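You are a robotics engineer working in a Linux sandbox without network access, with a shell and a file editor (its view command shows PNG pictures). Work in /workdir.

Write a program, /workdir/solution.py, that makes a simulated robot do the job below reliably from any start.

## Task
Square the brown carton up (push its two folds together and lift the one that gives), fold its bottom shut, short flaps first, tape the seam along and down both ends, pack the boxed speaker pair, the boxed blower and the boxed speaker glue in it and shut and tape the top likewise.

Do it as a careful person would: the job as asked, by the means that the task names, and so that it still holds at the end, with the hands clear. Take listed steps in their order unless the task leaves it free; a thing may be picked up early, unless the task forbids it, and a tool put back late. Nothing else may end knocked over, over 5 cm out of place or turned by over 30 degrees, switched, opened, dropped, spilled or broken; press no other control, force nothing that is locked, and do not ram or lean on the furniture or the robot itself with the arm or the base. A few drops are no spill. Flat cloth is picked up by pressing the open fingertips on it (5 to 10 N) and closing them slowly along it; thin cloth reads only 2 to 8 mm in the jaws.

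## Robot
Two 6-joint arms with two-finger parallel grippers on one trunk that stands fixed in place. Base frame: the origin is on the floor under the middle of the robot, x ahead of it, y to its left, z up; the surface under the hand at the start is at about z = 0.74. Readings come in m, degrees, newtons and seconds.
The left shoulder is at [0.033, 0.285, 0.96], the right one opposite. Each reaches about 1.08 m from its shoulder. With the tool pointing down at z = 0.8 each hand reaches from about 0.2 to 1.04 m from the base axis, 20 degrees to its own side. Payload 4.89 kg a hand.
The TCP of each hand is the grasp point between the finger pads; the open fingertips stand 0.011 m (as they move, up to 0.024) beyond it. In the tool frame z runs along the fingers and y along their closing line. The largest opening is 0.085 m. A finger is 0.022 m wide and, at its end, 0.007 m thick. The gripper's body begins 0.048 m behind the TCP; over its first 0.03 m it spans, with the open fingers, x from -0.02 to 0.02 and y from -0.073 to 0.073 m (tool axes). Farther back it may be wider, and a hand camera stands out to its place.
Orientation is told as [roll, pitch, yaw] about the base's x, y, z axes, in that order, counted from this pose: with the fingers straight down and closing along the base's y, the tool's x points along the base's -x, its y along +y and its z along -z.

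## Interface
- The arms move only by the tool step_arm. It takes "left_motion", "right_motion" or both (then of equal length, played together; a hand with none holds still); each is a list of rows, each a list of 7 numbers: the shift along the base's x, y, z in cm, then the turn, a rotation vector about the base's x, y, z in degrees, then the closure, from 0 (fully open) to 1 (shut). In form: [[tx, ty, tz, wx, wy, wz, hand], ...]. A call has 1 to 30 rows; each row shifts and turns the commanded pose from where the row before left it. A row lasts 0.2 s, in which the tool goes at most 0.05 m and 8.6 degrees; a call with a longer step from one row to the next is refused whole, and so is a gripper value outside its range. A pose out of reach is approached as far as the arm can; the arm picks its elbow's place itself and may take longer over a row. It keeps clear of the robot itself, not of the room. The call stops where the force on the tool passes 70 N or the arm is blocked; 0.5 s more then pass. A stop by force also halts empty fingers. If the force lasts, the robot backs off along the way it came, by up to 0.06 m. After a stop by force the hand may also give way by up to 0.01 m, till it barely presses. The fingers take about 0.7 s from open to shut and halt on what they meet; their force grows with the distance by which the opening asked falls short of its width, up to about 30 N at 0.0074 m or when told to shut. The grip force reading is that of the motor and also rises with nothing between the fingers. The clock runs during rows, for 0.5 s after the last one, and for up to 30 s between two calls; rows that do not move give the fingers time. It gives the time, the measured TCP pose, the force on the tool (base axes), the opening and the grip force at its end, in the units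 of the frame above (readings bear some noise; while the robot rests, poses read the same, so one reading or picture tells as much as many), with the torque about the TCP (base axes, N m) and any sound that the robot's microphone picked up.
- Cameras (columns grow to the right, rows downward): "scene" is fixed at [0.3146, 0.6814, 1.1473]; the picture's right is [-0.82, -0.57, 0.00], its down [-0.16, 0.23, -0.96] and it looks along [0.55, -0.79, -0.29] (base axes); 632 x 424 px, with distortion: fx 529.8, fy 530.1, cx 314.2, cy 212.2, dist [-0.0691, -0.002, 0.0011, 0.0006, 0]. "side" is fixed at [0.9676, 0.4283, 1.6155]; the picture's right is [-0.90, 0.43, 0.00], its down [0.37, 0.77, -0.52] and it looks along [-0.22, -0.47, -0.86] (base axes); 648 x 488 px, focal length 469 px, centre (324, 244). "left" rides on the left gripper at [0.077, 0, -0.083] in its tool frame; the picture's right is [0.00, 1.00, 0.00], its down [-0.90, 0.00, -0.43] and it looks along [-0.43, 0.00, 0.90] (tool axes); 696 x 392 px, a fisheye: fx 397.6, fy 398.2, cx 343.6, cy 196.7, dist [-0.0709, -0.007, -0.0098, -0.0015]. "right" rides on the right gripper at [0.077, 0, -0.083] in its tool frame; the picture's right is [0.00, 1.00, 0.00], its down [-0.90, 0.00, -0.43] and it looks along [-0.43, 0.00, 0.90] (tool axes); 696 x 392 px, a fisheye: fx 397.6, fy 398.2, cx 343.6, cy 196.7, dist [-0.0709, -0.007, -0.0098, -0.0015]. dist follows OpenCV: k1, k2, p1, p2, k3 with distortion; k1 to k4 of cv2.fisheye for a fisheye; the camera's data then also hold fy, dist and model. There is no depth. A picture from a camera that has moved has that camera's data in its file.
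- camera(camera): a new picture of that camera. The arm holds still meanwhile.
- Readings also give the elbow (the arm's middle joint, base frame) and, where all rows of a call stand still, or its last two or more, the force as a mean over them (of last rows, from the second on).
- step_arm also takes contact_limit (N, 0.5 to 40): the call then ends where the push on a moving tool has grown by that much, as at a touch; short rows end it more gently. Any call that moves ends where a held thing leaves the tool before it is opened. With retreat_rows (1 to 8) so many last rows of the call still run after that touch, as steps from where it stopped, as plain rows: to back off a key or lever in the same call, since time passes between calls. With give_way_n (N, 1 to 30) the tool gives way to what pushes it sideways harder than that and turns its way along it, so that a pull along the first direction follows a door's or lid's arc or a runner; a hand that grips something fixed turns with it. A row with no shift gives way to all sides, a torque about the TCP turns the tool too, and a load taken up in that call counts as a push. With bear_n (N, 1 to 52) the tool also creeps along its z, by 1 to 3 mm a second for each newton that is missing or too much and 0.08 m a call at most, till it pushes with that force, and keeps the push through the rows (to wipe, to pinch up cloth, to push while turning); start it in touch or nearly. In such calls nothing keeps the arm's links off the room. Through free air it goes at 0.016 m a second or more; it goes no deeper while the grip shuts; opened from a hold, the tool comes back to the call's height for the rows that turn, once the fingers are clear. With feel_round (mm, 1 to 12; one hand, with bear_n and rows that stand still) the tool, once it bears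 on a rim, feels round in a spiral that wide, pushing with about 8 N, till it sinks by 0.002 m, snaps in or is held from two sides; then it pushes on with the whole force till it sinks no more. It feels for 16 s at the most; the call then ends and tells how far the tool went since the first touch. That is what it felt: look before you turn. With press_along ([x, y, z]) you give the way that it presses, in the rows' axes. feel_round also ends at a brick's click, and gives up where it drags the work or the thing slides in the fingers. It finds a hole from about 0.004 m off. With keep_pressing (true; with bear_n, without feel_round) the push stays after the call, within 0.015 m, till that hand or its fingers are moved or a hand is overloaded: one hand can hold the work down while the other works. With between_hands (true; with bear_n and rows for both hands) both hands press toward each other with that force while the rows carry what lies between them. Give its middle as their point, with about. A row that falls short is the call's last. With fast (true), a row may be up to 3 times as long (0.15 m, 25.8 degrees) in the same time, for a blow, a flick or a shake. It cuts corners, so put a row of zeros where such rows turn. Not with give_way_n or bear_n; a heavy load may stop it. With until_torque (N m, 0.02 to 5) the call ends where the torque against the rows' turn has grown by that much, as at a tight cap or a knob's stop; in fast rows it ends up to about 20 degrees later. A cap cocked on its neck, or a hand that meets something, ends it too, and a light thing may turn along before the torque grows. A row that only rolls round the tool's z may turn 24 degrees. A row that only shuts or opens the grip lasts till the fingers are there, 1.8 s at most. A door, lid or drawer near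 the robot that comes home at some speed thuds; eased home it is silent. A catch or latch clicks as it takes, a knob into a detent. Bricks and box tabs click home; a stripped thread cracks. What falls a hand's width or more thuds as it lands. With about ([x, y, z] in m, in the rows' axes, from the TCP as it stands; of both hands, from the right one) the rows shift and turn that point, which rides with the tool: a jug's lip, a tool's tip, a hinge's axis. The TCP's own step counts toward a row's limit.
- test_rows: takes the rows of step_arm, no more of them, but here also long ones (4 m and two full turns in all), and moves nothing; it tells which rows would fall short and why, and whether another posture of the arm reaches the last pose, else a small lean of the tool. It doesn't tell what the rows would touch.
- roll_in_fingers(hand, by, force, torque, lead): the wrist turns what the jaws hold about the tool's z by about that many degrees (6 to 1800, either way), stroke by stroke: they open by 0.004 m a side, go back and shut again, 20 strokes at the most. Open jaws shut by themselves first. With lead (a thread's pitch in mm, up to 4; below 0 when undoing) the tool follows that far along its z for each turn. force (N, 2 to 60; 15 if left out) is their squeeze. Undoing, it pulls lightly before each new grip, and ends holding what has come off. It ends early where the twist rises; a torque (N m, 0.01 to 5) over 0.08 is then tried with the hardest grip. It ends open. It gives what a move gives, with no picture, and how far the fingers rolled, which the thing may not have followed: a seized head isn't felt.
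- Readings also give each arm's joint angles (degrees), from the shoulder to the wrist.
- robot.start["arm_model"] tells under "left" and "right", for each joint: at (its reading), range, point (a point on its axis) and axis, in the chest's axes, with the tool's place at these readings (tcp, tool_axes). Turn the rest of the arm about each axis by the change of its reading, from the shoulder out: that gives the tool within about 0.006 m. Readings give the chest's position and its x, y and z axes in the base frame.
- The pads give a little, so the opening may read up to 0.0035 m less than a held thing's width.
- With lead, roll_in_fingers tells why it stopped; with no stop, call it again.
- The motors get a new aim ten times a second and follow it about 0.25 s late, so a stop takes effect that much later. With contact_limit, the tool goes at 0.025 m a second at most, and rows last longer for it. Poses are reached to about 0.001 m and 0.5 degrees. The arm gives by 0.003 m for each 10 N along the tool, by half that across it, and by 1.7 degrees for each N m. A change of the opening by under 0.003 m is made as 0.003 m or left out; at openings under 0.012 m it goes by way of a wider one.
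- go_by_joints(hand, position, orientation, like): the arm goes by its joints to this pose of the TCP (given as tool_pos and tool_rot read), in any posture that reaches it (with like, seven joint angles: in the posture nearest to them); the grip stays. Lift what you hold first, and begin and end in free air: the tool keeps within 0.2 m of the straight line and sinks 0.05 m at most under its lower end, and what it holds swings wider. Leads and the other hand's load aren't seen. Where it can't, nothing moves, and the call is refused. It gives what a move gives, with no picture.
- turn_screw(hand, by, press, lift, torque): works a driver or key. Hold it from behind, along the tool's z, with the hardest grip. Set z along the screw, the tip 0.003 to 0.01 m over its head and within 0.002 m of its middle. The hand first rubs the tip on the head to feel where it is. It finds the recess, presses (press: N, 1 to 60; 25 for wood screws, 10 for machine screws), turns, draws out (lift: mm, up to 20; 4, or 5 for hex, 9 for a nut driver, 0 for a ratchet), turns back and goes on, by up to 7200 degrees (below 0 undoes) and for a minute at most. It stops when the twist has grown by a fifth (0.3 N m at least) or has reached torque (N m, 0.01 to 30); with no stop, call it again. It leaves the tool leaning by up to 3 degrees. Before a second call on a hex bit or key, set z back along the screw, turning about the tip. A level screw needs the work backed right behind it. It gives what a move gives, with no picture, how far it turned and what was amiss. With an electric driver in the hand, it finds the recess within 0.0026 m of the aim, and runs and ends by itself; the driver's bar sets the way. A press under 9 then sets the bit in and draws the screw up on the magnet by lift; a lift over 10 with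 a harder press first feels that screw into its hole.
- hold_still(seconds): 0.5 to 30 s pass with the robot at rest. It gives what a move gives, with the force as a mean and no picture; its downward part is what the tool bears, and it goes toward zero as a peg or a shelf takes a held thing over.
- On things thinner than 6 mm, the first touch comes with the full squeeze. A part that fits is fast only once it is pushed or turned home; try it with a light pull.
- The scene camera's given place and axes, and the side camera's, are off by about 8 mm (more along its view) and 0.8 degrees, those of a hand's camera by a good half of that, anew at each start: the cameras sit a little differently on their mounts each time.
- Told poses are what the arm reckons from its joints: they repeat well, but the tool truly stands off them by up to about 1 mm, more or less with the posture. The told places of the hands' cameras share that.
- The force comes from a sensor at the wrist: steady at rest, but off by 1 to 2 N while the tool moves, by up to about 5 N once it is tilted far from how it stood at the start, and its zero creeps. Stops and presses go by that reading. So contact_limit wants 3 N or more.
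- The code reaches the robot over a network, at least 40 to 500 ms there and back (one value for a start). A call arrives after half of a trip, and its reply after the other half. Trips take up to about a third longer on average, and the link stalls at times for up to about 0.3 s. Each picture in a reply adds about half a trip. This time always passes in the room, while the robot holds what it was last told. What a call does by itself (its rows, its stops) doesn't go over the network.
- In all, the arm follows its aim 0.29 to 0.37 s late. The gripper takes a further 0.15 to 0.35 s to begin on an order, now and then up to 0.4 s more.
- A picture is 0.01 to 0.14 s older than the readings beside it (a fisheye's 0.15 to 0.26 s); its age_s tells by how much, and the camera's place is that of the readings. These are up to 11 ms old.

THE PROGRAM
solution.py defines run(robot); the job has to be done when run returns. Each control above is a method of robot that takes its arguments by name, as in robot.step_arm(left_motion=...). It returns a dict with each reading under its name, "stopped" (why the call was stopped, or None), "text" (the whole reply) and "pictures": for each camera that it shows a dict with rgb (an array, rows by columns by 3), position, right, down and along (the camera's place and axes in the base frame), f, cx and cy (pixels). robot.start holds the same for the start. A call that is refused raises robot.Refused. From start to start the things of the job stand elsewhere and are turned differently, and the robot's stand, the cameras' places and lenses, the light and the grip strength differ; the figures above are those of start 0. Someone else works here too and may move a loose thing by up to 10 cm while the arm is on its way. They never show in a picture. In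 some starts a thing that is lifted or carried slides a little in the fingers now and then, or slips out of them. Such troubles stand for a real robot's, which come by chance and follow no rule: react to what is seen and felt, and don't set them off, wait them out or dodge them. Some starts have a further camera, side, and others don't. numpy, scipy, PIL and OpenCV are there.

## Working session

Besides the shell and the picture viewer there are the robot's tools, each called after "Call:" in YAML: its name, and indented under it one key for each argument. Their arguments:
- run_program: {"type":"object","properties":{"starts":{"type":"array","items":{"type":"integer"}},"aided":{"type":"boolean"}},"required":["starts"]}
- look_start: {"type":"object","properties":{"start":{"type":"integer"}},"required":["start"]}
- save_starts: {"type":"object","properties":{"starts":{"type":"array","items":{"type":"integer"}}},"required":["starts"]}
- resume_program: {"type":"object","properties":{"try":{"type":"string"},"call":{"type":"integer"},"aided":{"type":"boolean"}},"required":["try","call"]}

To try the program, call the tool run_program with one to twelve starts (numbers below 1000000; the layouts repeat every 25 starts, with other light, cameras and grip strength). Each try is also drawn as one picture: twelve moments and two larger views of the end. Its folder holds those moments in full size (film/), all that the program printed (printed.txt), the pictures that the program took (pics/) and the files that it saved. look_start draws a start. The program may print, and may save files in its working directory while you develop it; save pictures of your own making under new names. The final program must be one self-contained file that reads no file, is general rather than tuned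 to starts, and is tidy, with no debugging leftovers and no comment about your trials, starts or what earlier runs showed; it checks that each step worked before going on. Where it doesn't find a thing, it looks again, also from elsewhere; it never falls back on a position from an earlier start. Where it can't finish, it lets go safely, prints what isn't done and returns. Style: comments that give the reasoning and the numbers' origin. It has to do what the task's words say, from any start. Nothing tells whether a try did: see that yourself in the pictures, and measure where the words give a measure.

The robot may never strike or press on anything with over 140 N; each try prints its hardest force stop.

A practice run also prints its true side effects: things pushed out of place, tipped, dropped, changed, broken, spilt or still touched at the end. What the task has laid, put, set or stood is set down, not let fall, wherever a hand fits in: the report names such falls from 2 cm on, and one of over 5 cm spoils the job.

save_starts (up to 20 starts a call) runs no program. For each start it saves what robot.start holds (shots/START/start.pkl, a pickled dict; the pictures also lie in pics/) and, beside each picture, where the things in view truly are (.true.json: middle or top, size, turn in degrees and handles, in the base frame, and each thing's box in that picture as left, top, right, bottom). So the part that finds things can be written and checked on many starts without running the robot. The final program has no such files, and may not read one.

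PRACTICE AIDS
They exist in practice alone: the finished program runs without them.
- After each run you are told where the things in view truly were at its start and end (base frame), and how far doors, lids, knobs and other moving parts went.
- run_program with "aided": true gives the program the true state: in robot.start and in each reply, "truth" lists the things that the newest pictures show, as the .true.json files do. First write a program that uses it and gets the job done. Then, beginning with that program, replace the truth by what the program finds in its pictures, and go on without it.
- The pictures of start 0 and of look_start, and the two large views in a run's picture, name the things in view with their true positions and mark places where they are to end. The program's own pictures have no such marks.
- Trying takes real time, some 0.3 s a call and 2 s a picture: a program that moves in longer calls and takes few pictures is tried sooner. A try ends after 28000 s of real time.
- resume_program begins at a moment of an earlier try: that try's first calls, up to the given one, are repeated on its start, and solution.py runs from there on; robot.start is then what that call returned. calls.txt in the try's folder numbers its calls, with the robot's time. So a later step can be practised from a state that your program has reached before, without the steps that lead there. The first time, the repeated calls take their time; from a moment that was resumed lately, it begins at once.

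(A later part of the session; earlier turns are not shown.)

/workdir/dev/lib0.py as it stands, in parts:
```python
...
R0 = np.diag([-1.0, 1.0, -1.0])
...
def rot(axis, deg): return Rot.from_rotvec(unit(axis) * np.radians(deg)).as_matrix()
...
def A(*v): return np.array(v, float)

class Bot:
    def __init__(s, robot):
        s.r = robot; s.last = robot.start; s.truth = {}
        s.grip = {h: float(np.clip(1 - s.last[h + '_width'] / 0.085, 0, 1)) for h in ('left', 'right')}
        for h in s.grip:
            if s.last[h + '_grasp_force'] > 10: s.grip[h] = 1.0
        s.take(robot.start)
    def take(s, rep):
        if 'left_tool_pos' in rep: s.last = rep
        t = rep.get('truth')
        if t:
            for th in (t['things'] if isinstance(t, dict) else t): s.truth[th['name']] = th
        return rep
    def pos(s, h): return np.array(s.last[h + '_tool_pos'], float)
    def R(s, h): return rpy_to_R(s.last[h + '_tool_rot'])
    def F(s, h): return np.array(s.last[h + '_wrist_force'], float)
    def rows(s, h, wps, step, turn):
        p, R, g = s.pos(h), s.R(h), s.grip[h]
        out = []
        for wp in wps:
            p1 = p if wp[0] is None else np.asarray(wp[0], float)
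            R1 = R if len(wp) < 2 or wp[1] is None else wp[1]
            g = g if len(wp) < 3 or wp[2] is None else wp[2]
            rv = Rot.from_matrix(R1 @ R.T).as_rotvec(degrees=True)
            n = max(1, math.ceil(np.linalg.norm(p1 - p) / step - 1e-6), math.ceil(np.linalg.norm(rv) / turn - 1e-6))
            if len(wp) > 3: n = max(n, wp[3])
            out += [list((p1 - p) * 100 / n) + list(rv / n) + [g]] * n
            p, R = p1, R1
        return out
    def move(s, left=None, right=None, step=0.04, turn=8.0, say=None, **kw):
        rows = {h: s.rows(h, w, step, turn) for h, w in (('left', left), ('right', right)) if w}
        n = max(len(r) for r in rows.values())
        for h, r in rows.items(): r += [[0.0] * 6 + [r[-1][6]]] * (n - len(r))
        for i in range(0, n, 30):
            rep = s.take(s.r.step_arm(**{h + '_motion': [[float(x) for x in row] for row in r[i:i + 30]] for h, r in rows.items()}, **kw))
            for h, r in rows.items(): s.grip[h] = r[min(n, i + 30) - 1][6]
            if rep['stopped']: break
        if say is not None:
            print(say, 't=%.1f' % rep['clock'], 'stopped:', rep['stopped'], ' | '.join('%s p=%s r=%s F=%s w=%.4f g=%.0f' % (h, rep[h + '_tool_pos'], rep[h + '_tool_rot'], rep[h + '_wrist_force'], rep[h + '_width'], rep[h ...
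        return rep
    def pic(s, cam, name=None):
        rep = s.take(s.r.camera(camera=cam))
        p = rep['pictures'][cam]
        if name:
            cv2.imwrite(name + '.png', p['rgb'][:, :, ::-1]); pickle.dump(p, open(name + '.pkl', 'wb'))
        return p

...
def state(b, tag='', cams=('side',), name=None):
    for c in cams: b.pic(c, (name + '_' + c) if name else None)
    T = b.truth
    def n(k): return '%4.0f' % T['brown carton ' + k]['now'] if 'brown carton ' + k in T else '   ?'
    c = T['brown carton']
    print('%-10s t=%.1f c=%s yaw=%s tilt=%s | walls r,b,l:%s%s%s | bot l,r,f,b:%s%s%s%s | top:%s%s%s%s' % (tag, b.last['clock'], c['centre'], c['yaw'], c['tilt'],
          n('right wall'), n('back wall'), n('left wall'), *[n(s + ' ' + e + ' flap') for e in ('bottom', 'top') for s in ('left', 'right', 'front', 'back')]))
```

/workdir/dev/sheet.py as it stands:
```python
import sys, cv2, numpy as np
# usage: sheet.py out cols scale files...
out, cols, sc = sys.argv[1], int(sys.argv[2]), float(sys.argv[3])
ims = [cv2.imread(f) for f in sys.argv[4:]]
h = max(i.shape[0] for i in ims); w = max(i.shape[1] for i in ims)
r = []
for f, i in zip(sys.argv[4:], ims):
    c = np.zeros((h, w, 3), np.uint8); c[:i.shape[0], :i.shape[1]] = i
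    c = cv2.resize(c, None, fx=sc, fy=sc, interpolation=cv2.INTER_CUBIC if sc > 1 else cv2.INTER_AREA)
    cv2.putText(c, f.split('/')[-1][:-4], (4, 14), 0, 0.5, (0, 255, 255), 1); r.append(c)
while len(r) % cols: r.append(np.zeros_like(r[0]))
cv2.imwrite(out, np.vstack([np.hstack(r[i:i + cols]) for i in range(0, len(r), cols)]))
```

```bash
cd /workdir/runs/005_start24; head -12 printed.txt | cut -c1-420; python3 /workdir/dev/sheet.py /workdir/tmp/a.png 3 0.9 s0_side.png s0_scene.png s_20_side.png s_60_side.png s_90_side.png s2_scene.png
```

```text
above t=2.1 stopped: None left p=[0.7044, -0.0243, 0.8686] r=[-24.8, 0.1, -0.3] F=[0.5, 0.3, 0.8] w=0.0000 g=22 | right p=[0.7035, -0.4019, 0.8833] r=[34.9, -0.1, -0.2] F=[1.2, -0.7, -0.1] w=0.0851 g=0
low t=3.4 stopped: None left p=[0.7039, -0.023, 0.7792] r=[-25.0, 0.0, -0.2] F=[0.3, 0.0, 0.6] w=0.0000 g=22 | right p=[0.7043, -0.4012, 0.7931] r=[35.0, -0.1, -0.1] F=[1.1, -0.1, 1.0] w=0.0851 g=0
touch t=5.6 stopped: stopped in row 8 (left hand): the force on the tool changed by as much as was asked; the commanded pose now lies on the row's line, as far along as the tool got left p=[0.7042, -0.0232, 0.763] r=[-25.0, 0.0, -0.2] F=[0.0, -0.1, 1.3] w=0.0000 g=22
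tip z [ 0.7042     -0.03968699  0.74420694]
touch t=7.8 stopped: stopped in row 8 (right hand): the force on the tool changed by as much as was asked; the commanded pose now lies on the row's line, as far along as the tool got right p=[0.7044, -0.4016, 0.7764] r=[34.8, -0.1, -0.2] F=[1.5, 0.4, 1.6] w=0.0851 g=0
tip z [ 0.7044     -0.43010462  0.74301233]
['brown carton', 'boxed speaker pair', 'brown carton inside', 'boxed blower', 'boxed speaker glue', 'brown carton back wall', 'brown carton left wall', 'brown carton right bottom flap', 'brown carton back bottom flap', 'brown carton back top flap', 'brown carton left top flap', 'brown carton left bottom flap', 'brown carton front top flap', 'brown carton front bottom flap', 'red tape gun', 'carton leaflet']
lift t=9.0 stopped: None left p=[0.7041, -0.0325, 0.7643] r=[-24.9, 0.0, -0.2] F=[0.2, 0.0, 0.7] w=0.0000 g=22 | right p=[0.7045, -0.4013, 0.7773] r=[34.9, -0.1, -0.2] F=[1.4, 0.0, -0.1] w=0.0851 g=0
pre        t=9.0 c=[0.704, -0.16, 0.742] yaw=-90.0 tilt=0 | walls r,b,l:   ? 178   2 | bot l,r,f,b:   0  -0   0   0 | top:   0   ?   0   0
push t=11.7 stopped: stopped in row 9 (right hand): the force on the tool changed by as much as was asked; the commanded pose now lies on the row's line, as far along as the tool got right p=[0.704, -0.3847, 0.7775] r=[34.8, -0.1, -0.2] F=[1.3, -1.9, -0.4] w=0.0851 g=0
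pushed     t=11.7 c=[0.705, -0.155, 0.742] yaw=-90.0 tilt=0 | walls r,b,l:   ? 178   2 | bot l,r,f,b:   0  -0   0   0 | top:   0   ?   0   0
arc10 t=13.2 stopped: None right p=[0.7033, -0.3833, 0.8012] r=[34.8, 0.0, -0.2] F=[0.9, -3.8, 0.0] w=0.0851 g=0
```

View /workdir/tmp/a.png

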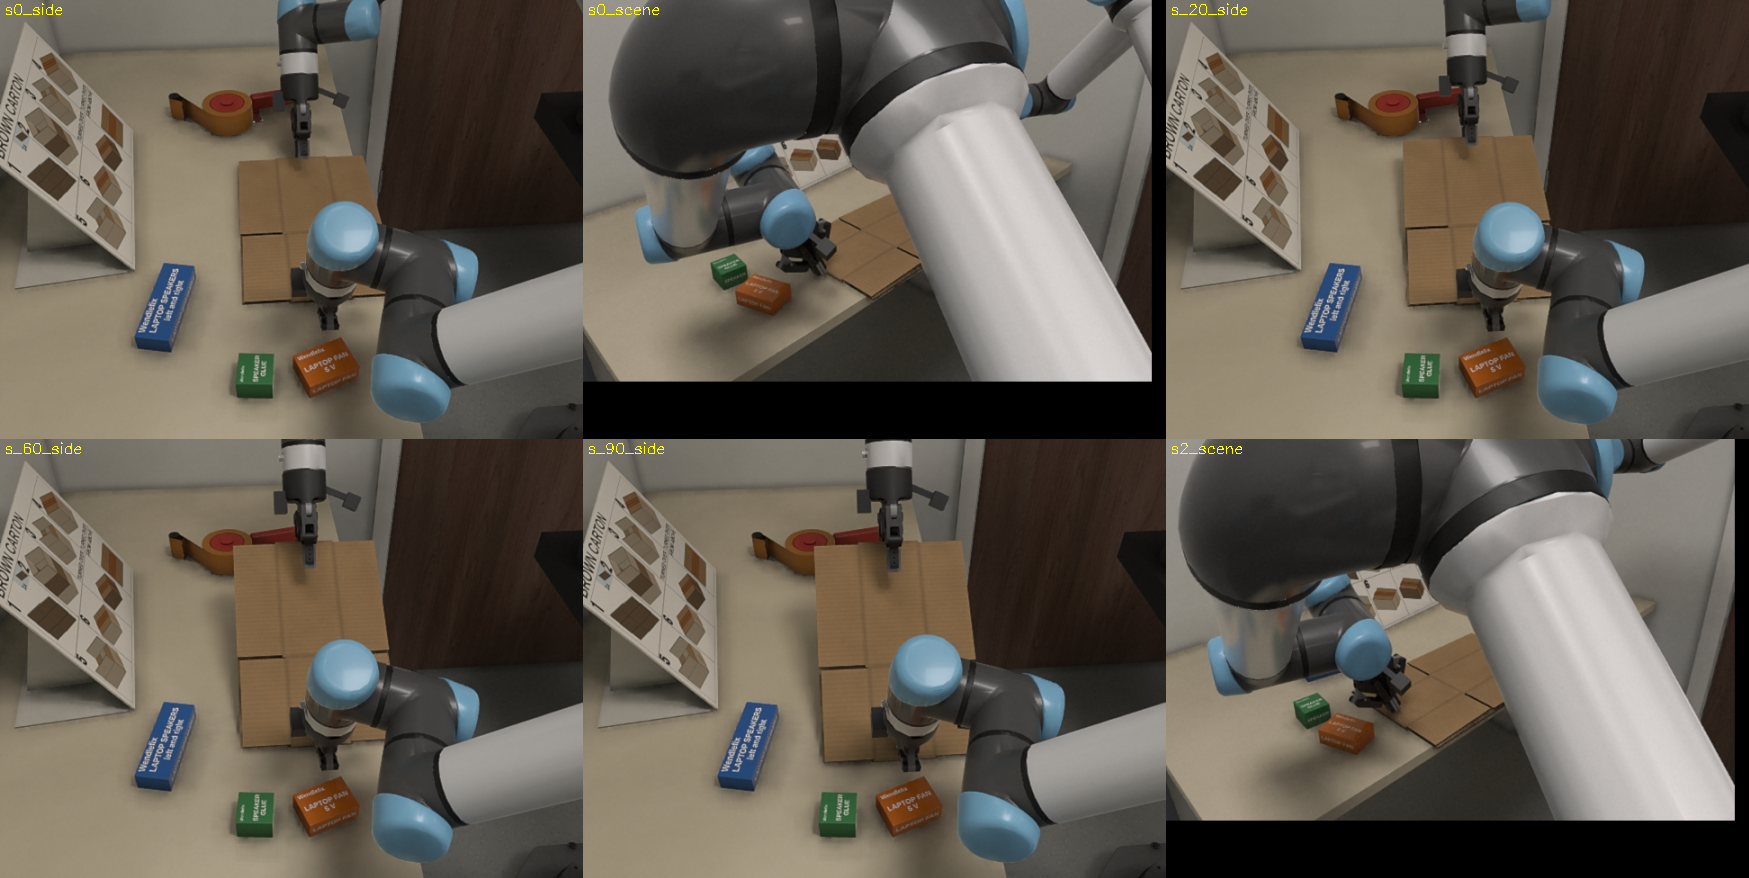

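```bash
cd /workdir/dev; cat > e3.py <<'EOF'
def run(robot):
    b = Bot(robot)
    cx = 0.704; yl = -0.05; yp = -0.27; zt = 0.74
    RL = R0.copy()
    RR = rot(X, 25) @ R0
    tipL = A(0, -0.007, 0.0225)     # closed: inner edge of the tip
    tipR = A(0, -0.0425, 0.011)    # open: pad edge of the outer finger
    def PL(p): return p - RL @ tipL
    def PR(p): return p - RR @ tipR
    def st(tag):
        state(b, tag, ()); print('      FL', b.F('left'), 'FR', b.F('right'), 'tipR', (b.pos('right') + b.R('right') @ tipR).round(4))
    b.move(left=[(PL(A(cx, yl + 0.004, 0.85)), RL, 1.0), (PL(A(cx, yl + 0.004, 0.75)),)], right=[(PR(A(cx, -0.43, 0.85)), RR, 0.0), (PR(A(cx, -0.43, 0.755)),)])
    b.move(left=[(PL(A(cx, yl + 0.004, 0.73)),)], step=0.003, contact_limit=4)
    print('tip z', (b.pos('left') + RL @ tipL))
    b.move(right=[(PR(A(cx, -0.43, 0.73)),)], step=0.003, contact_limit=4)
    print('tip z', (b.pos('right') + RR @ tipR))
    b.move(right=[(b.pos('right') + 0.0015 * Z,)])
    z0 = (b.pos('right') + RR @ tipR)[2]
    b.move(right=[(PR(A(cx, -0.40, z0)),)], step=0.002, contact_limit=6)
    st('pushed')
    for i in range(12):
        b.move(right=[(b.pos('right') + A(0, 0.002, 0.002),)], step=0.002)
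        st('more')
        if abs(b.F('right')[1]) > 40 or b.truth['brown carton left wall']['now'] > 5: break
    p = b.pos('right') + RR @ tipR
    for a in (20, 30, 40, 50, 60):
        r = 0.15
        b.move(right=[(PR(A(cx, -0.27 + 0.004 - r * np.cos(np.radians(a)), 0.741 + r * np.sin(np.radians(a)) - 0.008 * a / 90)),)], step=0.01)
        st('arc%d' % a)
    state(b, 'arc', ('side',), 's1')
    RL = rot(X, -35) @ R0
    b.move(left=[(PL(A(cx, yl + 0.002, 0.752)), RL)], step=0.01, turn=4)
    for a in (70, 80, 90, 100, 110):
        r = 0.15
        b.move(right=[(PR(A(cx, -0.27 + 0.002 - r * np.cos(np.radians(a)), 0.741 + r * np.sin(np.radians(a)) - 0.008 * a / 90)),)], step=0.01)
        st('arc%d' % a)
    state(b, 'arc', ('side',), 's2')
    for a in (100, 90, 80, 70, 60, 50, 40):
        r = 0.15
        b.move(right=[(PR(A(cx, -0.27 + 0.002 - r * np.cos(np.radians(a)), 0.741 + r * np.sin(np.radians(a)) - 0.008 * a / 90)),)], step=0.01)
        st('back%d' % a)
    b.move(right=[(b.pos('right') + A(0, -0.06, 0.08),)], step=0.02)
    state(b, 'released', ('side',), 's3')
    b.take(robot.hold_still(seconds=20))
    st('later')
EOF
cat lib0.py kin.py e3.py > ../solution.py
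```

```text
(no output)
```

Call:
run_program:
  starts: [24]
  aided: true

```text
start 24: the program ran to its end; ended at 73 s after 40 calls; force stops 4, the hardest at 85 N; side effects: spares carton left is still touched; picture: runs/006_start24/film.png
truly, at the start (base frame, m): brown carton middle [0.704, -0.16, 0.742], turned -90.0 degrees; boxed speaker pair middle [0.946, -0.048, 0.755], turned -102.0 degrees; brown carton inside top [0.659, -0.16, 0.818], turned -90.0 degrees; boxed blower middle [0.713, 0.082, 0.755], turned -160.0 degrees; boxed speaker glue middle [0.812, 0.091, 0.758], turned -96.0 degrees; brown carton right bottom flap middle [0.619, -0.345, 0.744], turned to -0.0 degrees (shut 90.0, open 0.0); brown carton back bottom flap middle [0.615, -0.31, 0.751], turned to 0.0 degrees (shut 90.0, open 0.0); brown carton back wall middle [0.704, -0.31, 0.751], turned to 178.0 degrees (shut 90.0, open 0.0); brown carton back top flap middle [0.793, -0.31, 0.751], turned to 0.0 degrees (shut 90.0, open 0.0); red tape gun middle [0.818, -0.589, 0.769], turned 13.0 degrees; brown carton front bottom flap middle [0.615, -0.16, 0.742], turned to 0.0 degrees (shut 90.0, open 0.0); brown carton left bottom flap middle [0.619, -0.125, 0.748], turned to 0.0 degrees (shut 90.0, open 0.0); brown carton left wall middle [0.704, -0.125, 0.748], turned to 2.0 degrees (shut 90.0, open 0.0); brown carton front top flap middle [0.793, -0.16, 0.742], turned to 0.0 degrees (shut 90.0, open 0.0); brown carton left top flap middle [0.789, -0.125, 0.748], turned to 0.0 degrees (shut 90.0, open 0.0)
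truly, at the end (base frame, m): brown carton middle [0.709, -0.087, 0.742], turned -92.0 degrees; boxed speaker pair middle [0.946, -0.048, 0.755], turned -102.0 degrees; brown carton inside top [0.665, -0.086, 0.818], turned -92.0 degrees; boxed blower middle [0.715, 0.097, 0.755], turned -161.0 degrees; boxed speaker glue middle [0.812, 0.091, 0.758], turned -96.0 degrees; brown carton left wall middle [0.71, -0.052, 0.748], turned to 2.0 degrees (shut 90.0, open 0.0); brown carton left top flap middle [0.795, -0.055, 0.748], turned to 0.0 degrees (shut 90.0, open 0.0); brown carton left bottom flap middle [0.625, -0.049, 0.748], turned to 0.0 degrees (shut 90.0, open 0.0); brown carton front top flap middle [0.798, -0.09, 0.742], turned to 0.0 degrees (shut 90.0, open 0.0); brown carton front bottom flap middle [0.62, -0.084, 0.742], turned to 0.0 degrees (shut 90.0, open 0.0); brown carton right wall middle [0.703, -0.272, 0.744], turned to 2.0 degrees (shut 90.0, open 0.0); brown carton right top flap middle [0.788, -0.275, 0.744], turned to -0.1 degrees (shut 90.0, open 0.0); brown carton right bottom flap middle [0.618, -0.269, 0.745], turned to 0.2 degrees (shut 90.0, open 0.0); brown carton back wall middle [0.704, -0.237, 0.751], turned to 178.0 degrees (shut 90.0, open 0.0); brown carton back top flap middle [0.793, -0.24, 0.751], turned to 0.5 degrees (shut 90.0, open 0.0); brown carton back bottom flap middle [0.616, -0.234, 0.751], turned to 0.2 degrees (shut 90.0, open 0.0)
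truly, parts that move: brown carton right bottom flap turns from 90 (shut) to 0 (open) degrees: -0 at the start, -0 to 0.2 on the way, 0.2 at the end; brown carton back bottom flap turns from 90 (shut) to 0 (open) degrees: 0 at the start, 0 to 0.2 on the way, 0.2 at the end; brown carton back wall turns from 90 (shut) to 0 (open) degrees: 178 at the start, 178 to 178 on the way, 178 at the end; brown carton back top flap turns from 90 (shut) to 0 (open) degrees: 0 at the start, 0 to 0.5 on the way, 0.5 at the end; brown carton front bottom flap turns from 90 (shut) to 0 (open) degrees: 0 at the start, 0 to 0 on the way, 0 at the end; brown carton left bottom flap turns from 90 (shut) to 0 (open) degrees: 0 at the start, 0 to 0 on the way, 0 at the end; brown carton left wall turns from 90 (shut) to 0 (open) degrees: 2 at the start, 2 to 2.1 on the way, 2 at the end; brown carton front top flap turns from 90 (shut) to 0 (open) degrees: 0 at the start, 0 to 0 on the way, 0 at the end
tipR [ 0.7081 -0.3168  0.903 ]
arc100     t=39.0 c=[0.71, -0.098, 0.803] yaw=-90.0 tilt=34 | walls r,b,l:   ? 178   2 | bot l,r,f,b:   0  -0  -0   0 | top:   0   ?  -0   0
      FL [-1.4  6.   4.7] FR [ 0.3 -6.9  4.2] tipR [ 0.7105 -0.2962  0.9113]
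arc110     t=40.8 c=[0.712, -0.081, 0.804] yaw=-90.0 tilt=35 | walls r,b,l:   ? 178   2 | bot l,r,f,b:   0  -0  -0   0 | top:   0   ?  -0   0
      FL [-0.9  7.3  6.3] FR [ 1.8 -7.6  4.1] tipR [ 0.7106 -0.2797  0.9131]
arc        t=40.8 c=[0.712, -0.081, 0.804] yaw=-90.0 tilt=35 | walls r,b,l:   ? 178   2 | bot l,r,f,b:   0  -0  -0   0 | top:   0   ?  -0   0
back100    t=42.8 c=[0.711, -0.061, 0.801] yaw=-91.0 tilt=33 | walls r,b,l:   ? 178   2 | bot l,r,f,b:   0  -0  -0   0 | top:   0   ?  -0   0
      FL [-0.5 34.1 18.2] FR [  1.  -52.9  32.5] tipR [ 0.7067 -0.2642  0.9038]
back90     t=43.9 c=[0.711, -0.062, 0.797] yaw=-92.0 tilt=30 | walls r,b,l:   ? 178   2 | bot l,r,f,b:   0  -0  -0   0 | top:   0   ?  -0   0
      FL [-0.8 33.3 20.1] FR [  0.7 -50.9  28.2] tipR [ 0.7039 -0.272   0.889 ]
back80     t=45.2 c=[0.71, -0.069, 0.793] yaw=-92.0 tilt=28 | walls r,b,l:   ? 178   2 | bot l,r,f,b:   0  -0  -0   0 | top:   0   ?  -0   0
      FL [-0.1 19.9 20.1] FR [  0.6 -10.6   4.5] tipR [ 0.7012 -0.2837  0.8759]
back70     t=46.9 c=[0.709, -0.087, 0.742] yaw=-92.0 tilt=0 | walls r,b,l:   ? 178   2 | bot l,r,f,b:   0   0   0   0 | top:   0   ?   0   0
      FL [ 1.5  0.3 12.3] FR [ 1.1 -0.8  0.1] tipR [ 0.7039 -0.3212  0.8811]
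back60     t=48.2 c=[0.709, -0.087, 0.742] yaw=-92.0 tilt=0 | walls r,b,l:   ? 178   2 | bot l,r,f,b:   0   0   0   0 | top:   0   ?   0   0
      FL [ 1.6  0.9 12.4] FR [0.4 0.1 0.1] tipR [ 0.7048 -0.3473  0.8715]
back50     t=49.5 c=[0.709, -0.087, 0.742] yaw=-92.0 tilt=0 | walls r,b,l:   ? 178   2 | bot l,r,f,b:   0   0   0   0 | top:   0   ?   0   0
      FL [ 1.9  0.7 12.1] FR [ 0.8 -0.3  0.1] tipR [ 0.7042 -0.3697  0.8586]
back40     t=50.8 c=[0.709, -0.087, 0.742] yaw=-92.0 tilt=0 | walls r,b,l:   ? 178   2 | bot l,r,f,b:   0   0   0   0 | top:   0   ?   0   0
      FL [ 1.8  0.7 12.2] FR [0.6 0.  0.6] tipR [ 0.7042 -0.3871  0.8402]
released   t=52.5 c=[0.709, -0.087, 0.742] yaw=-92.0 tilt=0 | walls r,b,l:   ? 178   2 | bot l,r,f,b:   0   0   0   0 | top:   0   ?   0   0
later      t=73.4 c=[0.709, -0.087, 0.742] yaw=-92.0 tilt=0 | walls r,b,l:   ? 178   2 | bot l,r,f,b:   0   0   0   0 | top:   0   ?   0   0
      FL [ 1.1  0.9 12.3] FR [ 0.5 -0.6 -0.1] tipR [ 0.704  -0.4468  0.9198]
```

```bash
cd /workdir/runs/006_start24; head -44 printed.txt | cut -c1-90 | paste - - | cut -c1-200; python3 /workdir/dev/sheet.py /workdir/tmp/a.png 3 0.9 s1_side.png s2_side.png s3_side.png
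```

```text
tip z [ 0.7045 -0.0458  0.7409]	tip z [ 0.7038     -0.43006928  0.74206934]
pushed     t=10.1 c=[0.704, -0.157, 0.742] yaw=-90.0 tilt=0 | walls r,b,l:   ? 178   2 | b	      FL [0.2 0.8 0.5] FR [ 0.5 -1.7  0.6] tipR [ 0.7038 -0.4158  0.7435]
more       t=11.2 c=[0.704, -0.157, 0.743] yaw=-90.0 tilt=0 | walls r,b,l:   ? 178   2 | b	      FL [-0.2  3.4  0.5] FR [ 1.1 -3.8 -0.4] tipR [ 0.7038 -0.4154  0.7459]
more       t=12.4 c=[0.704, -0.156, 0.743] yaw=-90.0 tilt=1 | walls r,b,l:   ? 178   2 | b	      FL [-0.1  5.   0.5] FR [ 0.8 -6.2 -0.6] tipR [ 0.7043 -0.4149  0.7481]
more       t=13.5 c=[0.704, -0.156, 0.744] yaw=-90.0 tilt=1 | walls r,b,l:   ? 178   2 | b	      FL [0.  6.6 0.8] FR [ 0.9 -8.  -0.4] tipR [ 0.7035 -0.4138  0.7504]
more       t=14.6 c=[0.705, -0.155, 0.745] yaw=-90.0 tilt=1 | walls r,b,l:   ? 178   2 | b	      FL [0.  9.3 1.1] FR [  0.6 -11.    0. ] tipR [ 0.7039 -0.413   0.7521]
more       t=15.7 c=[0.705, -0.154, 0.745] yaw=-90.0 tilt=2 | walls r,b,l:   ? 178   2 | b	      FL [ 0.1 11.4  1.2] FR [  1.5 -13.    0.2] tipR [ 0.704  -0.412   0.7548]
more       t=16.8 c=[0.705, -0.153, 0.746] yaw=-90.0 tilt=2 | walls r,b,l:   ? 178   2 | b	      FL [-0.5 14.4  2.2] FR [  0.7 -16.   -0.1] tipR [ 0.7044 -0.4107  0.7573]
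more       t=17.9 c=[0.705, -0.152, 0.747] yaw=-90.0 tilt=3 | walls r,b,l:   ? 178   2 | b	      FL [-0.4 16.7  1.7] FR [  1.  -18.2   0.7] tipR [ 0.7039 -0.4095  0.7593]
more       t=19.0 c=[0.705, -0.151, 0.747] yaw=-90.0 tilt=3 | walls r,b,l:   ? 178   2 | b	      FL [-0.5 18.4  2. ] FR [  0.2 -20.4   0.2] tipR [ 0.7043 -0.4089  0.7619]
more       t=20.2 c=[0.705, -0.15, 0.748] yaw=-90.0 tilt=3 | walls r,b,l:   ? 178   2 | bo	      FL [-0.1 21.3  2.6] FR [  0.5 -23.5   0.6] tipR [ 0.7042 -0.4073  0.764 ]
more       t=21.3 c=[0.705, -0.149, 0.749] yaw=-90.0 tilt=4 | walls r,b,l:   ? 178   2 | b	      FL [-0.3 24.   2.6] FR [  1.2 -26.7   1.3] tipR [ 0.7041 -0.4061  0.7667]
more       t=22.4 c=[0.705, -0.149, 0.75] yaw=-90.0 tilt=4 | walls r,b,l:   ? 178   2 | bo	      FL [-0.6 25.5  2.9] FR [  1.5 -28.2   1.3] tipR [ 0.7045 -0.4055  0.7688]
more       t=23.5 c=[0.706, -0.148, 0.75] yaw=-90.0 tilt=4 | walls r,b,l:   ? 178   2 | bo	      FL [-0.5 27.7  2.9] FR [  0.9 -29.9   1.8] tipR [ 0.7047 -0.4047  0.7712]
arc20      t=24.8 c=[0.705, -0.149, 0.756] yaw=-90.0 tilt=8 | walls r,b,l:   ? 178   2 | b	      FL [ 0.4 22.7  2.3] FR [  0.9 -21.5   2.4] tipR [ 0.7041 -0.4041  0.7916]
arc30      t=26.1 c=[0.705, -0.154, 0.77] yaw=-90.0 tilt=15 | walls r,b,l:   ? 178   2 | b	      FL [-0.2  4.9  0.1] FR [ 1.2 -5.   0.8] tipR [ 0.703  -0.3903  0.8113]
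arc40      t=27.4 c=[0.705, -0.153, 0.778] yaw=-90.0 tilt=20 | walls r,b,l:   ? 178   2 | 	      FL [-0.2  2.   0.3] FR [ 1.4 -2.7  0.5] tipR [ 0.7037 -0.3794  0.8342]
arc50      t=28.8 c=[0.705, -0.148, 0.785] yaw=-90.0 tilt=23 | walls r,b,l:   ? 178   2 | 	      FL [-0.2  5.9  1.3] FR [ 1.2 -8.7  3.1] tipR [ 0.7042 -0.3651  0.8536]
arc60      t=30.1 c=[0.706, -0.137, 0.791] yaw=-90.0 tilt=27 | walls r,b,l:   ? 178   2 | 	      FL [-0.8 18.4  7.6] FR [  0.9 -22.9  11.3] tipR [ 0.7051 -0.3477  0.871 ]
arc        t=30.1 c=[0.706, -0.137, 0.79] yaw=-90.0 tilt=27 | walls r,b,l:   ? 178   2 | b	arc70      t=34.5 c=[0.706, -0.132, 0.797] yaw=-90.0 tilt=30 | walls r,b,l:   ? 178   2 | 
      FL [-3.3  5.   4.1] FR [ 0.6 -5.5  2.9] tipR [ 0.7065 -0.3384  0.8891]	arc80      t=36.2 c=[0.707, -0.116, 0.8] yaw=-90.0 tilt=32 | walls r,b,l:   ? 178   2 | bo
      FL [-1.2 34.3  2. ] FR [  0.  -57.4  35.3] tipR [ 0.7074 -0.3167  0.9017]	arc90      t=37.1 c=[0.708, -0.116, 0.8] yaw=-90.0 tilt=32 | walls r,b,l:   ? 178   2 | bo
```

```bash
cd /workdir/dev; cat > e3.py <<'EOF'
def run(robot):
    b = Bot(robot)
    def ang(): return b.truth['brown carton left wall']['now']
    def st(tag):
        c = b.truth['brown carton']
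        print('%-6s a=%.1f z=%.3f FL=%s FR=%s L=%s R=%s' % (tag, ang(), c['centre'][2], b.F('left')[1:], b.F('right')[1:], b.pos('left')[1:], b.pos('right')[1:]))
    def trial(F, who, leanL=0, leanR=0):
        print('--- trial', F, who, leanL, leanR)
        c = b.truth['brown carton']['centre']; cx = c[0]; yl = c[1] + 0.11; yr = yl - 0.37
        RL = rot(X, -leanL) @ R0; RR = rot(X, leanR) @ R0
        tL = A(0, -0.007, 0.0218); tR = A(0, 0.007, 0.0218)
        hl = 0.7405 + max(0, 0.014 * np.sin(np.radians(leanL))); hr = 0.7405 + max(0, 0.014 * np.sin(np.radians(leanR)))
        b.move(left=[(A(cx, yl + 0.004, 0.80) - RL @ tL, RL, 1.0), (A(cx, yl + 0.004, hl + .003) - RL @ tL,), (A(cx, yl + 0.002, hl) - RL @ tL, None, None, 3)],
               right=[(A(cx, yr - 0.004, 0.80) - RR @ tR, RR, 1.0), (A(cx, yr - 0.004, hr + .003) - RR @ tR,), (A(cx, yr - 0.002, hr) - RR @ tR, None, None, 3)])
        def rel(dl, dr, n=1):
            b.take(robot.step_arm(left_motion=[[0, dl[0] * 100 / n, dl[1] * 100 / n, 0, 0, 0, 1]] * n, right_motion=[[0, dr[0] * 100 / n, dr[1] * 100 / n, 0, 0, 0, 1]] * n))
        for i in range(14):
            f = (b.F('left')[1] - b.F('right')[1]) / 2
            if f > F - 2: break
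            d = min(0.002, (F - f) / 6000)
            rel((-d, 0), (d, 0)); st('push')
            if ang() > 4: return True
        for i in range(5):
            rel((0, 0.002 * (who == 'left')), (0, 0.002 * (who == 'right'))); st('lift')
            if ang() > 4: return True
        rel((0, -0.009 * (who == 'left')), (0, -0.009 * (who == 'right')), 3)
        rel((0.02, 0), (-0.02, 0), 4)
        rel((0, 0.04), (0, 0.04), 2)
        return False
    b.move(left=[(A(0.7, -0.04, 0.85), R0, 1.0)], right=[(A(0.7, -0.43, 0.85), R0, 1.0)])
    for args in [(25, 'right'), (25, 'left'), (50, 'right'), (50, 'left')]:
        if trial(*args): break
    state(b, 'end', ('side',), 's')
EOF
cat lib0.py kin.py e3.py > ../solution.py
```

```text
(no output)
```

Call:
run_program:
  starts: [24]
  aided: true

```text
start 24: the program ran to its end; ended at 50 s after 48 calls; force stops 0; side effects: spares carton is still touched; spares carton left is still touched; spares carton back is still touched; picture: runs/007_start24/film.png
truly, at the start (base frame, m): brown carton middle [0.704, -0.16, 0.742], turned -90.0 degrees; boxed speaker pair middle [0.946, -0.048, 0.755], turned -102.0 degrees; brown carton inside top [0.659, -0.16, 0.818], turned -90.0 degrees; boxed blower middle [0.713, 0.082, 0.755], turned -160.0 degrees; boxed speaker glue middle [0.812, 0.091, 0.758], turned -96.0 degrees; brown carton right bottom flap middle [0.619, -0.345, 0.744], turned to -0.0 degrees (shut 90.0, open 0.0); brown carton back bottom flap middle [0.615, -0.31, 0.751], turned to 0.0 degrees (shut 90.0, open 0.0); brown carton back wall middle [0.704, -0.31, 0.751], turned to 178.0 degrees (shut 90.0, open 0.0); brown carton back top flap middle [0.793, -0.31,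 0.751], turned to 0.0 degrees (shut 90.0, open 0.0); red tape gun middle [0.818, -0.589, 0.769], turned 13.0 degrees; brown carton front bottom flap middle [0.615, -0.16, 0.742], turned to 0.0 degrees (shut 90.0, open 0.0); brown carton left bottom flap middle [0.619, -0.125, 0.748], turned to 0.0 degrees (shut 90.0, open 0.0); brown carton left wall middle [0.704, -0.125, 0.748], turned to 2.0 degrees (shut 90.0, open 0.0); brown carton front top flap middle [0.793, -0.16, 0.742], turned to 0.0 degrees (shut 90.0, open 0.0); brown carton left top flap middle [0.789, -0.125, 0.748], turned to 0.0 degrees (shut 90.0, open 0.0)
truly, at the end (base frame, m): brown carton middle [0.707, -0.168, 0.742], turned -91.0 degrees; boxed speaker pair middle [0.946, -0.048, 0.755], turned -102.0 degrees; brown carton inside top [0.663, -0.168, 0.818], turned -91.0 degrees; boxed blower middle [0.713, 0.082, 0.755], turned -160.0 degrees; boxed speaker glue middle [0.812, 0.091, 0.758], turned -96.0 degrees; brown carton left wall middle [0.708, -0.133, 0.751], turned to 4.6 degrees (shut 90.0, open 0.0); brown carton right wall middle [0.706, -0.353, 0.748], turned to 4.6 degrees (shut 90.0, open 0.0); brown carton left bottom flap middle [0.623, -0.132, 0.751], turned to 0.0 degrees (shut 90.0, open 0.0); brown carton left top flap middle [0.793, -0.133, 0.751], turned to 0.0 degrees (shut 90.0, open 0.0); brown carton back wall middle [0.706, -0.317, 0.758], turned to 175.5 degrees (shut 90.0, open 0.0); brown carton right bottom flap middle [0.621, -0.352, 0.748], turned to 0.1 degrees (shut 90.0, open 0.0); brown carton front bottom flap middle [0.619, -0.167, 0.742], turned to 0.1 degrees (shut 90.0, open 0.0); brown carton front top flap middle [0.796, -0.169, 0.742], turned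 to 0.1 degrees (shut 90.0, open 0.0); brown carton back top flap middle [0.795, -0.318, 0.758], turned to 0.0 degrees (shut 90.0, open 0.0); brown carton back bottom flap middle [0.617, -0.317, 0.758], turned to 0.0 degrees (shut 90.0, open 0.0); red tape gun middle [0.818, -0.589, 0.769], turned 13.0 degrees
truly, parts that move: brown carton right bottom flap turns from 90 (shut) to 0 (open) degrees: -0 at the start, -0 to 0.1 on the way, 0.1 at the end; brown carton back bottom flap turns from 90 (shut) to 0 (open) degrees: 0 at the start, 0 to 0 on the way, 0 at the end; brown carton back wall turns from 90 (shut) to 0 (open) degrees: 178 at the start, 175.5 to 178 on the way, 175.5 at the end; brown carton back top flap turns from 90 (shut) to 0 (open) degrees: 0 at the start, 0 to 0 on the way, 0 at the end; brown carton front bottom flap turns from 90 (shut) to 0 (open) degrees: 0 at the start, 0 to 0.1 on the way, 0.1 at the end; brown carton left bottom flap turns from 90 (shut) to 0 (open) degrees: 0 at the start, 0 to 0 on the way, 0 at the end; brown carton left wall turns from 90 (shut) to 0 (open) degrees: 2 at the start, 2 to 4.6 on the way, 4.6 at the end; brown carton front top flap turns from 90 (shut) to 0 (open) degrees: 0 at the start, 0 to 0.1 on the way, 0.1 at the end
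=[-0.427   0.7676]
push   a=2.0 z=0.744 FL=[20.8  8.2] FR=[-14.5  11. ] L=[-0.0395  0.7657] R=[-0.4269  0.7678]
push   a=2.0 z=0.744 FL=[22.6  8.1] FR=[-18.4  11. ] L=[-0.0396  0.7655] R=[-0.4268  0.7679]
push   a=2.0 z=0.744 FL=[25.3  7.9] FR=[-21.   10.9] L=[-0.0399  0.7654] R=[-0.4269  0.7681]
lift   a=2.0 z=0.745 FL=[24.9  6.3] FR=[-21.    9.3] L=[-0.0401  0.7666] R=[-0.4271  0.7673]
lift   a=2.0 z=0.745 FL=[22.5  4.9] FR=[-21.3   6.9] L=[-0.0405  0.7679] R=[-0.4271  0.7662]
lift   a=2.0 z=0.746 FL=[22.3  1. ] FR=[-21.5   7. ] L=[-0.0406  0.7683] R=[-0.4271  0.7661]
lift   a=2.0 z=0.746 FL=[22.3 -0.1] FR=[-21.1   7.1] L=[-0.0406  0.769 ] R=[-0.4271  0.7661]
lift   a=2.0 z=0.748 FL=[21.7  0.5] FR=[-21.3   6.9] L=[-0.0408  0.7716] R=[-0.4271  0.7661]
--- trial 50 right 0 0
push   a=2.0 z=0.742 FL=[4.4 5.8] FR=[-10.7   9.8] L=[-0.0539  0.7657] R=[-0.4426  0.7665]
push   a=2.0 z=0.742 FL=[8.8 5.3] FR=[-15.2   9.2] L=[-0.054   0.7656] R=[-0.4416  0.7666]
push   a=2.0 z=0.742 FL=[14.1  5.7] FR=[-18.9   9.2] L=[-0.054   0.7653] R=[-0.4413  0.7669]
push   a=2.0 z=0.742 FL=[18.5  6.9] FR=[-24.7  10.9] L=[-0.0541  0.7653] R=[-0.4411  0.7669]
push   a=2.0 z=0.742 FL=[25.7  8. ] FR=[-29.1  10.1] L=[-0.0545  0.7654] R=[-0.4408  0.7669]
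push   a=2.0 z=0.742 FL=[30.  9.] FR=[-34.5   9.8] L=[-0.0551  0.7653] R=[-0.4407  0.7669]
push   a=2.0 z=0.742 FL=[33.8 10.2] FR=[-38.4   9.4] L=[-0.0561  0.7659] R=[-0.4405  0.767 ]
push   a=2.0 z=0.742 FL=[37.1 11.5] FR=[-44.4   9.2] L=[-0.0562  0.766 ] R=[-0.4404  0.767 ]
push   a=2.0 z=0.742 FL=[41.4 11.3] FR=[-45.8   8.4] L=[-0.0563  0.7661] R=[-0.4402  0.7671]
push   a=2.0 z=0.742 FL=[44.  11.2] FR=[-49.9   8.7] L=[-0.0562  0.7664] R=[-0.44    0.7671]
push   a=2.0 z=0.742 FL=[45.8 11.5] FR=[-49.8   8.4] L=[-0.0562  0.7664] R=[-0.4399  0.7671]
push   a=2.0 z=0.742 FL=[46.  11.6] FR=[-52.    8.2] L=[-0.0562  0.7664] R=[-0.4396  0.7671]
lift   a=2.0 z=0.742 FL=[47.4 11.2] FR=[-51.    4.2] L=[-0.0562  0.7664] R=[-0.4395  0.7672]
lift   a=2.0 z=0.742 FL=[47.8 11.2] FR=[-50.8   0.6] L=[-0.0562  0.7663] R=[-0.4396  0.768 ]
lift   a=2.9 z=0.742 FL=[47.7 11.5] FR=[-51.    1.4] L=[-0.0561  0.7663] R=[-0.4394  0.7698]
lift   a=3.7 z=0.742 FL=[47.8 10.8] FR=[-50.    1.9] L=[-0.0561  0.7663] R=[-0.4392  0.7719]
lift   a=4.6 z=0.742 FL=[47.8 11.7] FR=[-49.8   2. ] L=[-0.0561  0.7663] R=[-0.439  0.774]
end        t=50.1 c=[0.707, -0.168, 0.742] yaw=-91.0 tilt=0 | walls r,b,l:   ? 176   5 | bot l,r,f,b:   0   0   0   0 | top:   0   ?   0   0
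```

```bash
cd /workdir/runs; cat $(ls -d * | tail -1)/printed.txt
```

```text
--- trial 25 right 0 0
push   a=2.0 z=0.743 FL=[12.3  5.8] FR=[-11.8  10. ] L=[-0.038   0.7637] R=[-0.4314  0.7661]
push   a=2.0 z=0.743 FL=[17.1  5.4] FR=[-17.1   9.4] L=[-0.0381  0.7635] R=[-0.4313  0.7664]
push   a=2.0 z=0.743 FL=[21.2  6.6] FR=[-21.4   9.2] L=[-0.038   0.7635] R=[-0.4312  0.7665]
push   a=2.0 z=0.743 FL=[22.6  5.6] FR=[-21.4   8.9] L=[-0.0381  0.7636] R=[-0.4312  0.7664]
push   a=2.0 z=0.743 FL=[24.9  5.9] FR=[-25.9   9.1] L=[-0.0381  0.7635] R=[-0.4311  0.7665]
lift   a=2.0 z=0.743 FL=[24.9  5.9] FR=[-25.8   4.1] L=[-0.0381  0.7635] R=[-0.431   0.7667]
lift   a=2.0 z=0.743 FL=[25.2  5.8] FR=[-25.9   0.2] L=[-0.0381  0.7635] R=[-0.431   0.7669]
lift   a=2.0 z=0.743 FL=[25.3  5.8] FR=[-26.2  -0.3] L=[-0.0381  0.7635] R=[-0.4308  0.7681]
lift   a=2.0 z=0.744 FL=[24.8  6.2] FR=[-24.9  -0.5] L=[-0.0381  0.7635] R=[-0.4308  0.7701]
lift   a=2.0 z=0.744 FL=[25.   6.1] FR=[-25.   -0.3] L=[-0.0381  0.7635] R=[-0.4308  0.7723]
--- trial 25 left 0 0
push   a=2.0 z=0.744 FL=[13.9  8.2] FR=[-8.2 10.5] L=[-0.0383  0.7657] R=[-0.4281  0.7672]
push   a=2.0 z=0.744 FL=[15.9  8.4] FR=[-10.1  11.5] L=[-0.0391  0.7659] R=[-0.427   0.7676]
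push   a=2.0 z=0.744 FL=[20.8  8.2] FR=[-14.5  11. ] L=[-0.0395  0.7657] R=[-0.4269  0.7678]
push   a=2.0 z=0.744 FL=[22.6  8.1] FR=[-18.4  11. ] L=[-0.0396  0.7655] R=[-0.4268  0.7679]
push   a=2.0 z=0.744 FL=[25.3  7.9] FR=[-21.   10.9] L=[-0.0399  0.7654] R=[-0.4269  0.7681]
lift   a=2.0 z=0.745 FL=[24.9  6.3] FR=[-21.    9.3] L=[-0.0401  0.7666] R=[-0.4271  0.7673]
lift   a=2.0 z=0.745 FL=[22.5  4.9] FR=[-21.3   6.9] L=[-0.0405  0.7679] R=[-0.4271  0.7662]
lift   a=2.0 z=0.746 FL=[22.3  1. ] FR=[-21.5   7. ] L=[-0.0406  0.7683] R=[-0.4271  0.7661]
lift   a=2.0 z=0.746 FL=[22.3 -0.1] FR=[-21.1   7.1] L=[-0.0406  0.769 ] R=[-0.4271  0.7661]
lift   a=2.0 z=0.748 FL=[21.7  0.5] FR=[-21.3   6.9] L=[-0.0408  0.7716] R=[-0.4271  0.7661]
--- trial 50 right 0 0
push   a=2.0 z=0.742 FL=[4.4 5.8] FR=[-10.7   9.8] L=[-0.0539  0.7657] R=[-0.4426  0.7665]
push   a=2.0 z=0.742 FL=[8.8 5.3] FR=[-15.2   9.2] L=[-0.054   0.7656] R=[-0.4416  0.7666]
push   a=2.0 z=0.742 FL=[14.1  5.7] FR=[-18.9   9.2] L=[-0.054   0.7653] R=[-0.4413  0.7669]
push   a=2.0 z=0.742 FL=[18.5  6.9] FR=[-24.7  10.9] L=[-0.0541  0.7653] R=[-0.4411  0.7669]
push   a=2.0 z=0.742 FL=[25.7  8. ] FR=[-29.1  10.1] L=[-0.0545  0.7654] R=[-0.4408  0.7669]
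push   a=2.0 z=0.742 FL=[30.  9.] FR=[-34.5   9.8] L=[-0.0551  0.7653] R=[-0.4407  0.7669]
push   a=2.0 z=0.742 FL=[33.8 10.2] FR=[-38.4   9.4] L=[-0.0561  0.7659] R=[-0.4405  0.767 ]
push   a=2.0 z=0.742 FL=[37.1 11.5] FR=[-44.4   9.2] L=[-0.0562  0.766 ] R=[-0.4404  0.767 ]
push   a=2.0 z=0.742 FL=[41.4 11.3] FR=[-45.8   8.4] L=[-0.0563  0.7661] R=[-0.4402  0.7671]
push   a=2.0 z=0.742 FL=[44.  11.2] FR=[-49.9   8.7] L=[-0.0562  0.7664] R=[-0.44    0.7671]
push   a=2.0 z=0.742 FL=[45.8 11.5] FR=[-49.8   8.4] L=[-0.0562  0.7664] R=[-0.4399  0.7671]
push   a=2.0 z=0.742 FL=[46.  11.6] FR=[-52.    8.2] L=[-0.0562  0.7664] R=[-0.4396  0.7671]
lift   a=2.0 z=0.742 FL=[47.4 11.2] FR=[-51.    4.2] L=[-0.0562  0.7664] R=[-0.4395  0.7672]
lift   a=2.0 z=0.742 FL=[47.8 11.2] FR=[-50.8   0.6] L=[-0.0562  0.7663] R=[-0.4396  0.768 ]
lift   a=2.9 z=0.742 FL=[47.7 11.5] FR=[-51.    1.4] L=[-0.0561  0.7663] R=[-0.4394  0.7698]
lift   a=3.7 z=0.742 FL=[47.8 10.8] FR=[-50.    1.9] L=[-0.0561  0.7663] R=[-0.4392  0.7719]
lift   a=4.6 z=0.742 FL=[47.8 11.7] FR=[-49.8   2. ] L=[-0.0561  0.7663] R=[-0.439  0.774]
end        t=50.1 c=[0.707, -0.168, 0.742] yaw=-91.0 tilt=0 | walls r,b,l:   ? 176   5 | bot l,r,f,b:   0   0   0   0 | top:   0   ?   0   0
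```

```bash
cd /workdir/dev; python3 - <<'EOF'
s=open('lib0.py').read()
s=s.replace("""        s.take(robot.start)
    def take""","""        s.take(robot.start)
        s.cmd = {}
        for h in s.grip: s.sync(h)
    def sync(s, h): s.cmd[h] = (s.pos(h), s.R(h))
    def P(s, h): return s.cmd[h][0].copy()
    def take""")
s=s.replace("p, R, g = s.pos(h), s.R(h), s.grip[h]","(p, R), g = s.cmd[h], s.grip[h]")
s=s.replace("""            for h, r in rows.items(): s.grip[h] = r[min(n, i + 30) - 1][6]
""","""            for h, r in rows.items():
                s.grip[h] = r[min(n, i + 30) - 1][6]
                p, R = s.cmd[h]
                for row in r[i:i + 30]:
                    p = p + np.array(row[:3]) / 100; R = Rot.from_rotvec(row[3:6], degrees=True).as_matrix() @ R
                s.cmd[h] = (p, R)
                if rep['stopped'] or kw.get('bear_n') or kw.get('give_way_n'): s.sync(h)
                elif np.linalg.norm(p - s.pos(h)) > 0.025:
                    print('SHORT', h, p.round(3), s.pos(h)); s.sync(h)
""")
s=s.replace("""    def pic(""","""    def hold(s, t): return s.take(s.r.hold_still(seconds=t))
    def pic(""")
s=s.replace("""'stopped:', rep['stopped'],""","""'stopped:', (rep['stopped'] or '')[:70],""")
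s=s.replace("def n(k): return '%4.0f'","def n(k): return '%6.1f'")
s=s.replace("""| walls r,b,l:%s%s%s |""","""| wall%s |""").replace("n('right wall'), n('back wall'), n('left wall'),","n('left wall'),")
open('lib0.py','w').write(s)
EOF
cat > e3.py <<'EOF'
def square(b, amax=110, back=True):
    def ang(): return b.truth['brown carton left wall']['now']
    def st(tag):
        c = b.truth['brown carton']
        print('%-6s a=%.1f c=%s FL=%s FR=%s L=%s R=%s' % (tag, ang(), c['centre'][1:], b.F('left')[1:], b.F('right')[1:], b.pos('left')[1:], b.pos('right')[1:]))
    c = b.truth['brown carton']['centre']; cx = c[0]; yl = c[1] + 0.11; yr = yl - 0.37
    RL = RR = R0
    tL = A(0, -0.007, 0.0245); tR = A(0, 0.007, 0.0245)
    h = 0.7408
    b.move(left=[(A(cx, yl + 0.004, 0.80) - RL @ tL, RL, 1.0), (A(cx, yl + 0.004, h + .003) - RL @ tL,), (A(cx, yl + 0.002, h) - RL @ tL, None, None, 3)],
           right=[(A(cx, yr - 0.004, 0.80) - RR @ tR, RR, 1.0), (A(cx, yr - 0.004, h + .003) - RR @ tR,), (A(cx, yr - 0.002, h) - RR @ tR, None, None, 3)])
    st('down')
    for i in range(14):
        f = (b.F('left')[1] - b.F('right')[1]) / 2
        if f > 47: break
        d = min(0.004, (50 - f) / 4000)
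        b.move(left=[(b.P('left') - d * Y,)], right=[(b.P('right') + d * Y,)], step=0.002); st('push')
    pre = (b.P('right')[1] - 0.007 * -1) - (b.P('left')[1] - 0.007 - 0.37); print('preload', pre)
    for i in range(4):
        b.move(right=[(b.P('right') + 0.004 * Z,)], step=0.002); st('lift')
    def arc(a): return A(cx, yl - 0.22 - 0.15 * np.cos(np.radians(a)) - 0.003 * np.sin(np.radians(a)) + 0.002, 0.7405 + 0.15 * np.sin(np.radians(a)) - 0.012 * min(1, a / 90)) - RR @ tR
    b.move(left=[(A(cx, yl, h) - RL @ tL, None, None, 4)], right=[(arc(18), None, None, 4)]); st('relax')
    for a in (30, 45, 60):
        b.move(right=[(arc(a - 7),), (arc(a),)], step=0.01); st('arc%d' % a)
    RL = rot(X, -35) @ R0
    b.move(left=[(A(cx, yl + 0.001, 0.755) - RL @ tL, RL)], step=0.01, turn=4); st('lean')
    for a in range(70, amax + 1, 10):
        b.move(right=[(arc(a),)], step=0.01); st('arc%d' % a)
    state(b, 'arc', ('side',), 's2')
    for a in range(amax - 10, 39, -10):
        b.move(right=[(arc(a),)], step=0.01); st('back%d' % a)
    b.move(right=[(b.P('right') + A(0, -0.06, 0.08),)], left=[(b.P('left') + A(0, 0.04, 0.06),)], step=0.02)
    state(b, 'released', ('side',), 's3')
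    b.hold(20)
    st('later')
def run(robot):
    b = Bot(robot)
    b.move(left=[(A(0.7, -0.04, 0.85), R0, 1.0)], right=[(A(0.7, -0.43, 0.85), R0, 1.0)])
    square(b)
EOF
cat lib0.py kin.py e3.py > ../solution.py
```

```text
(no output)
```

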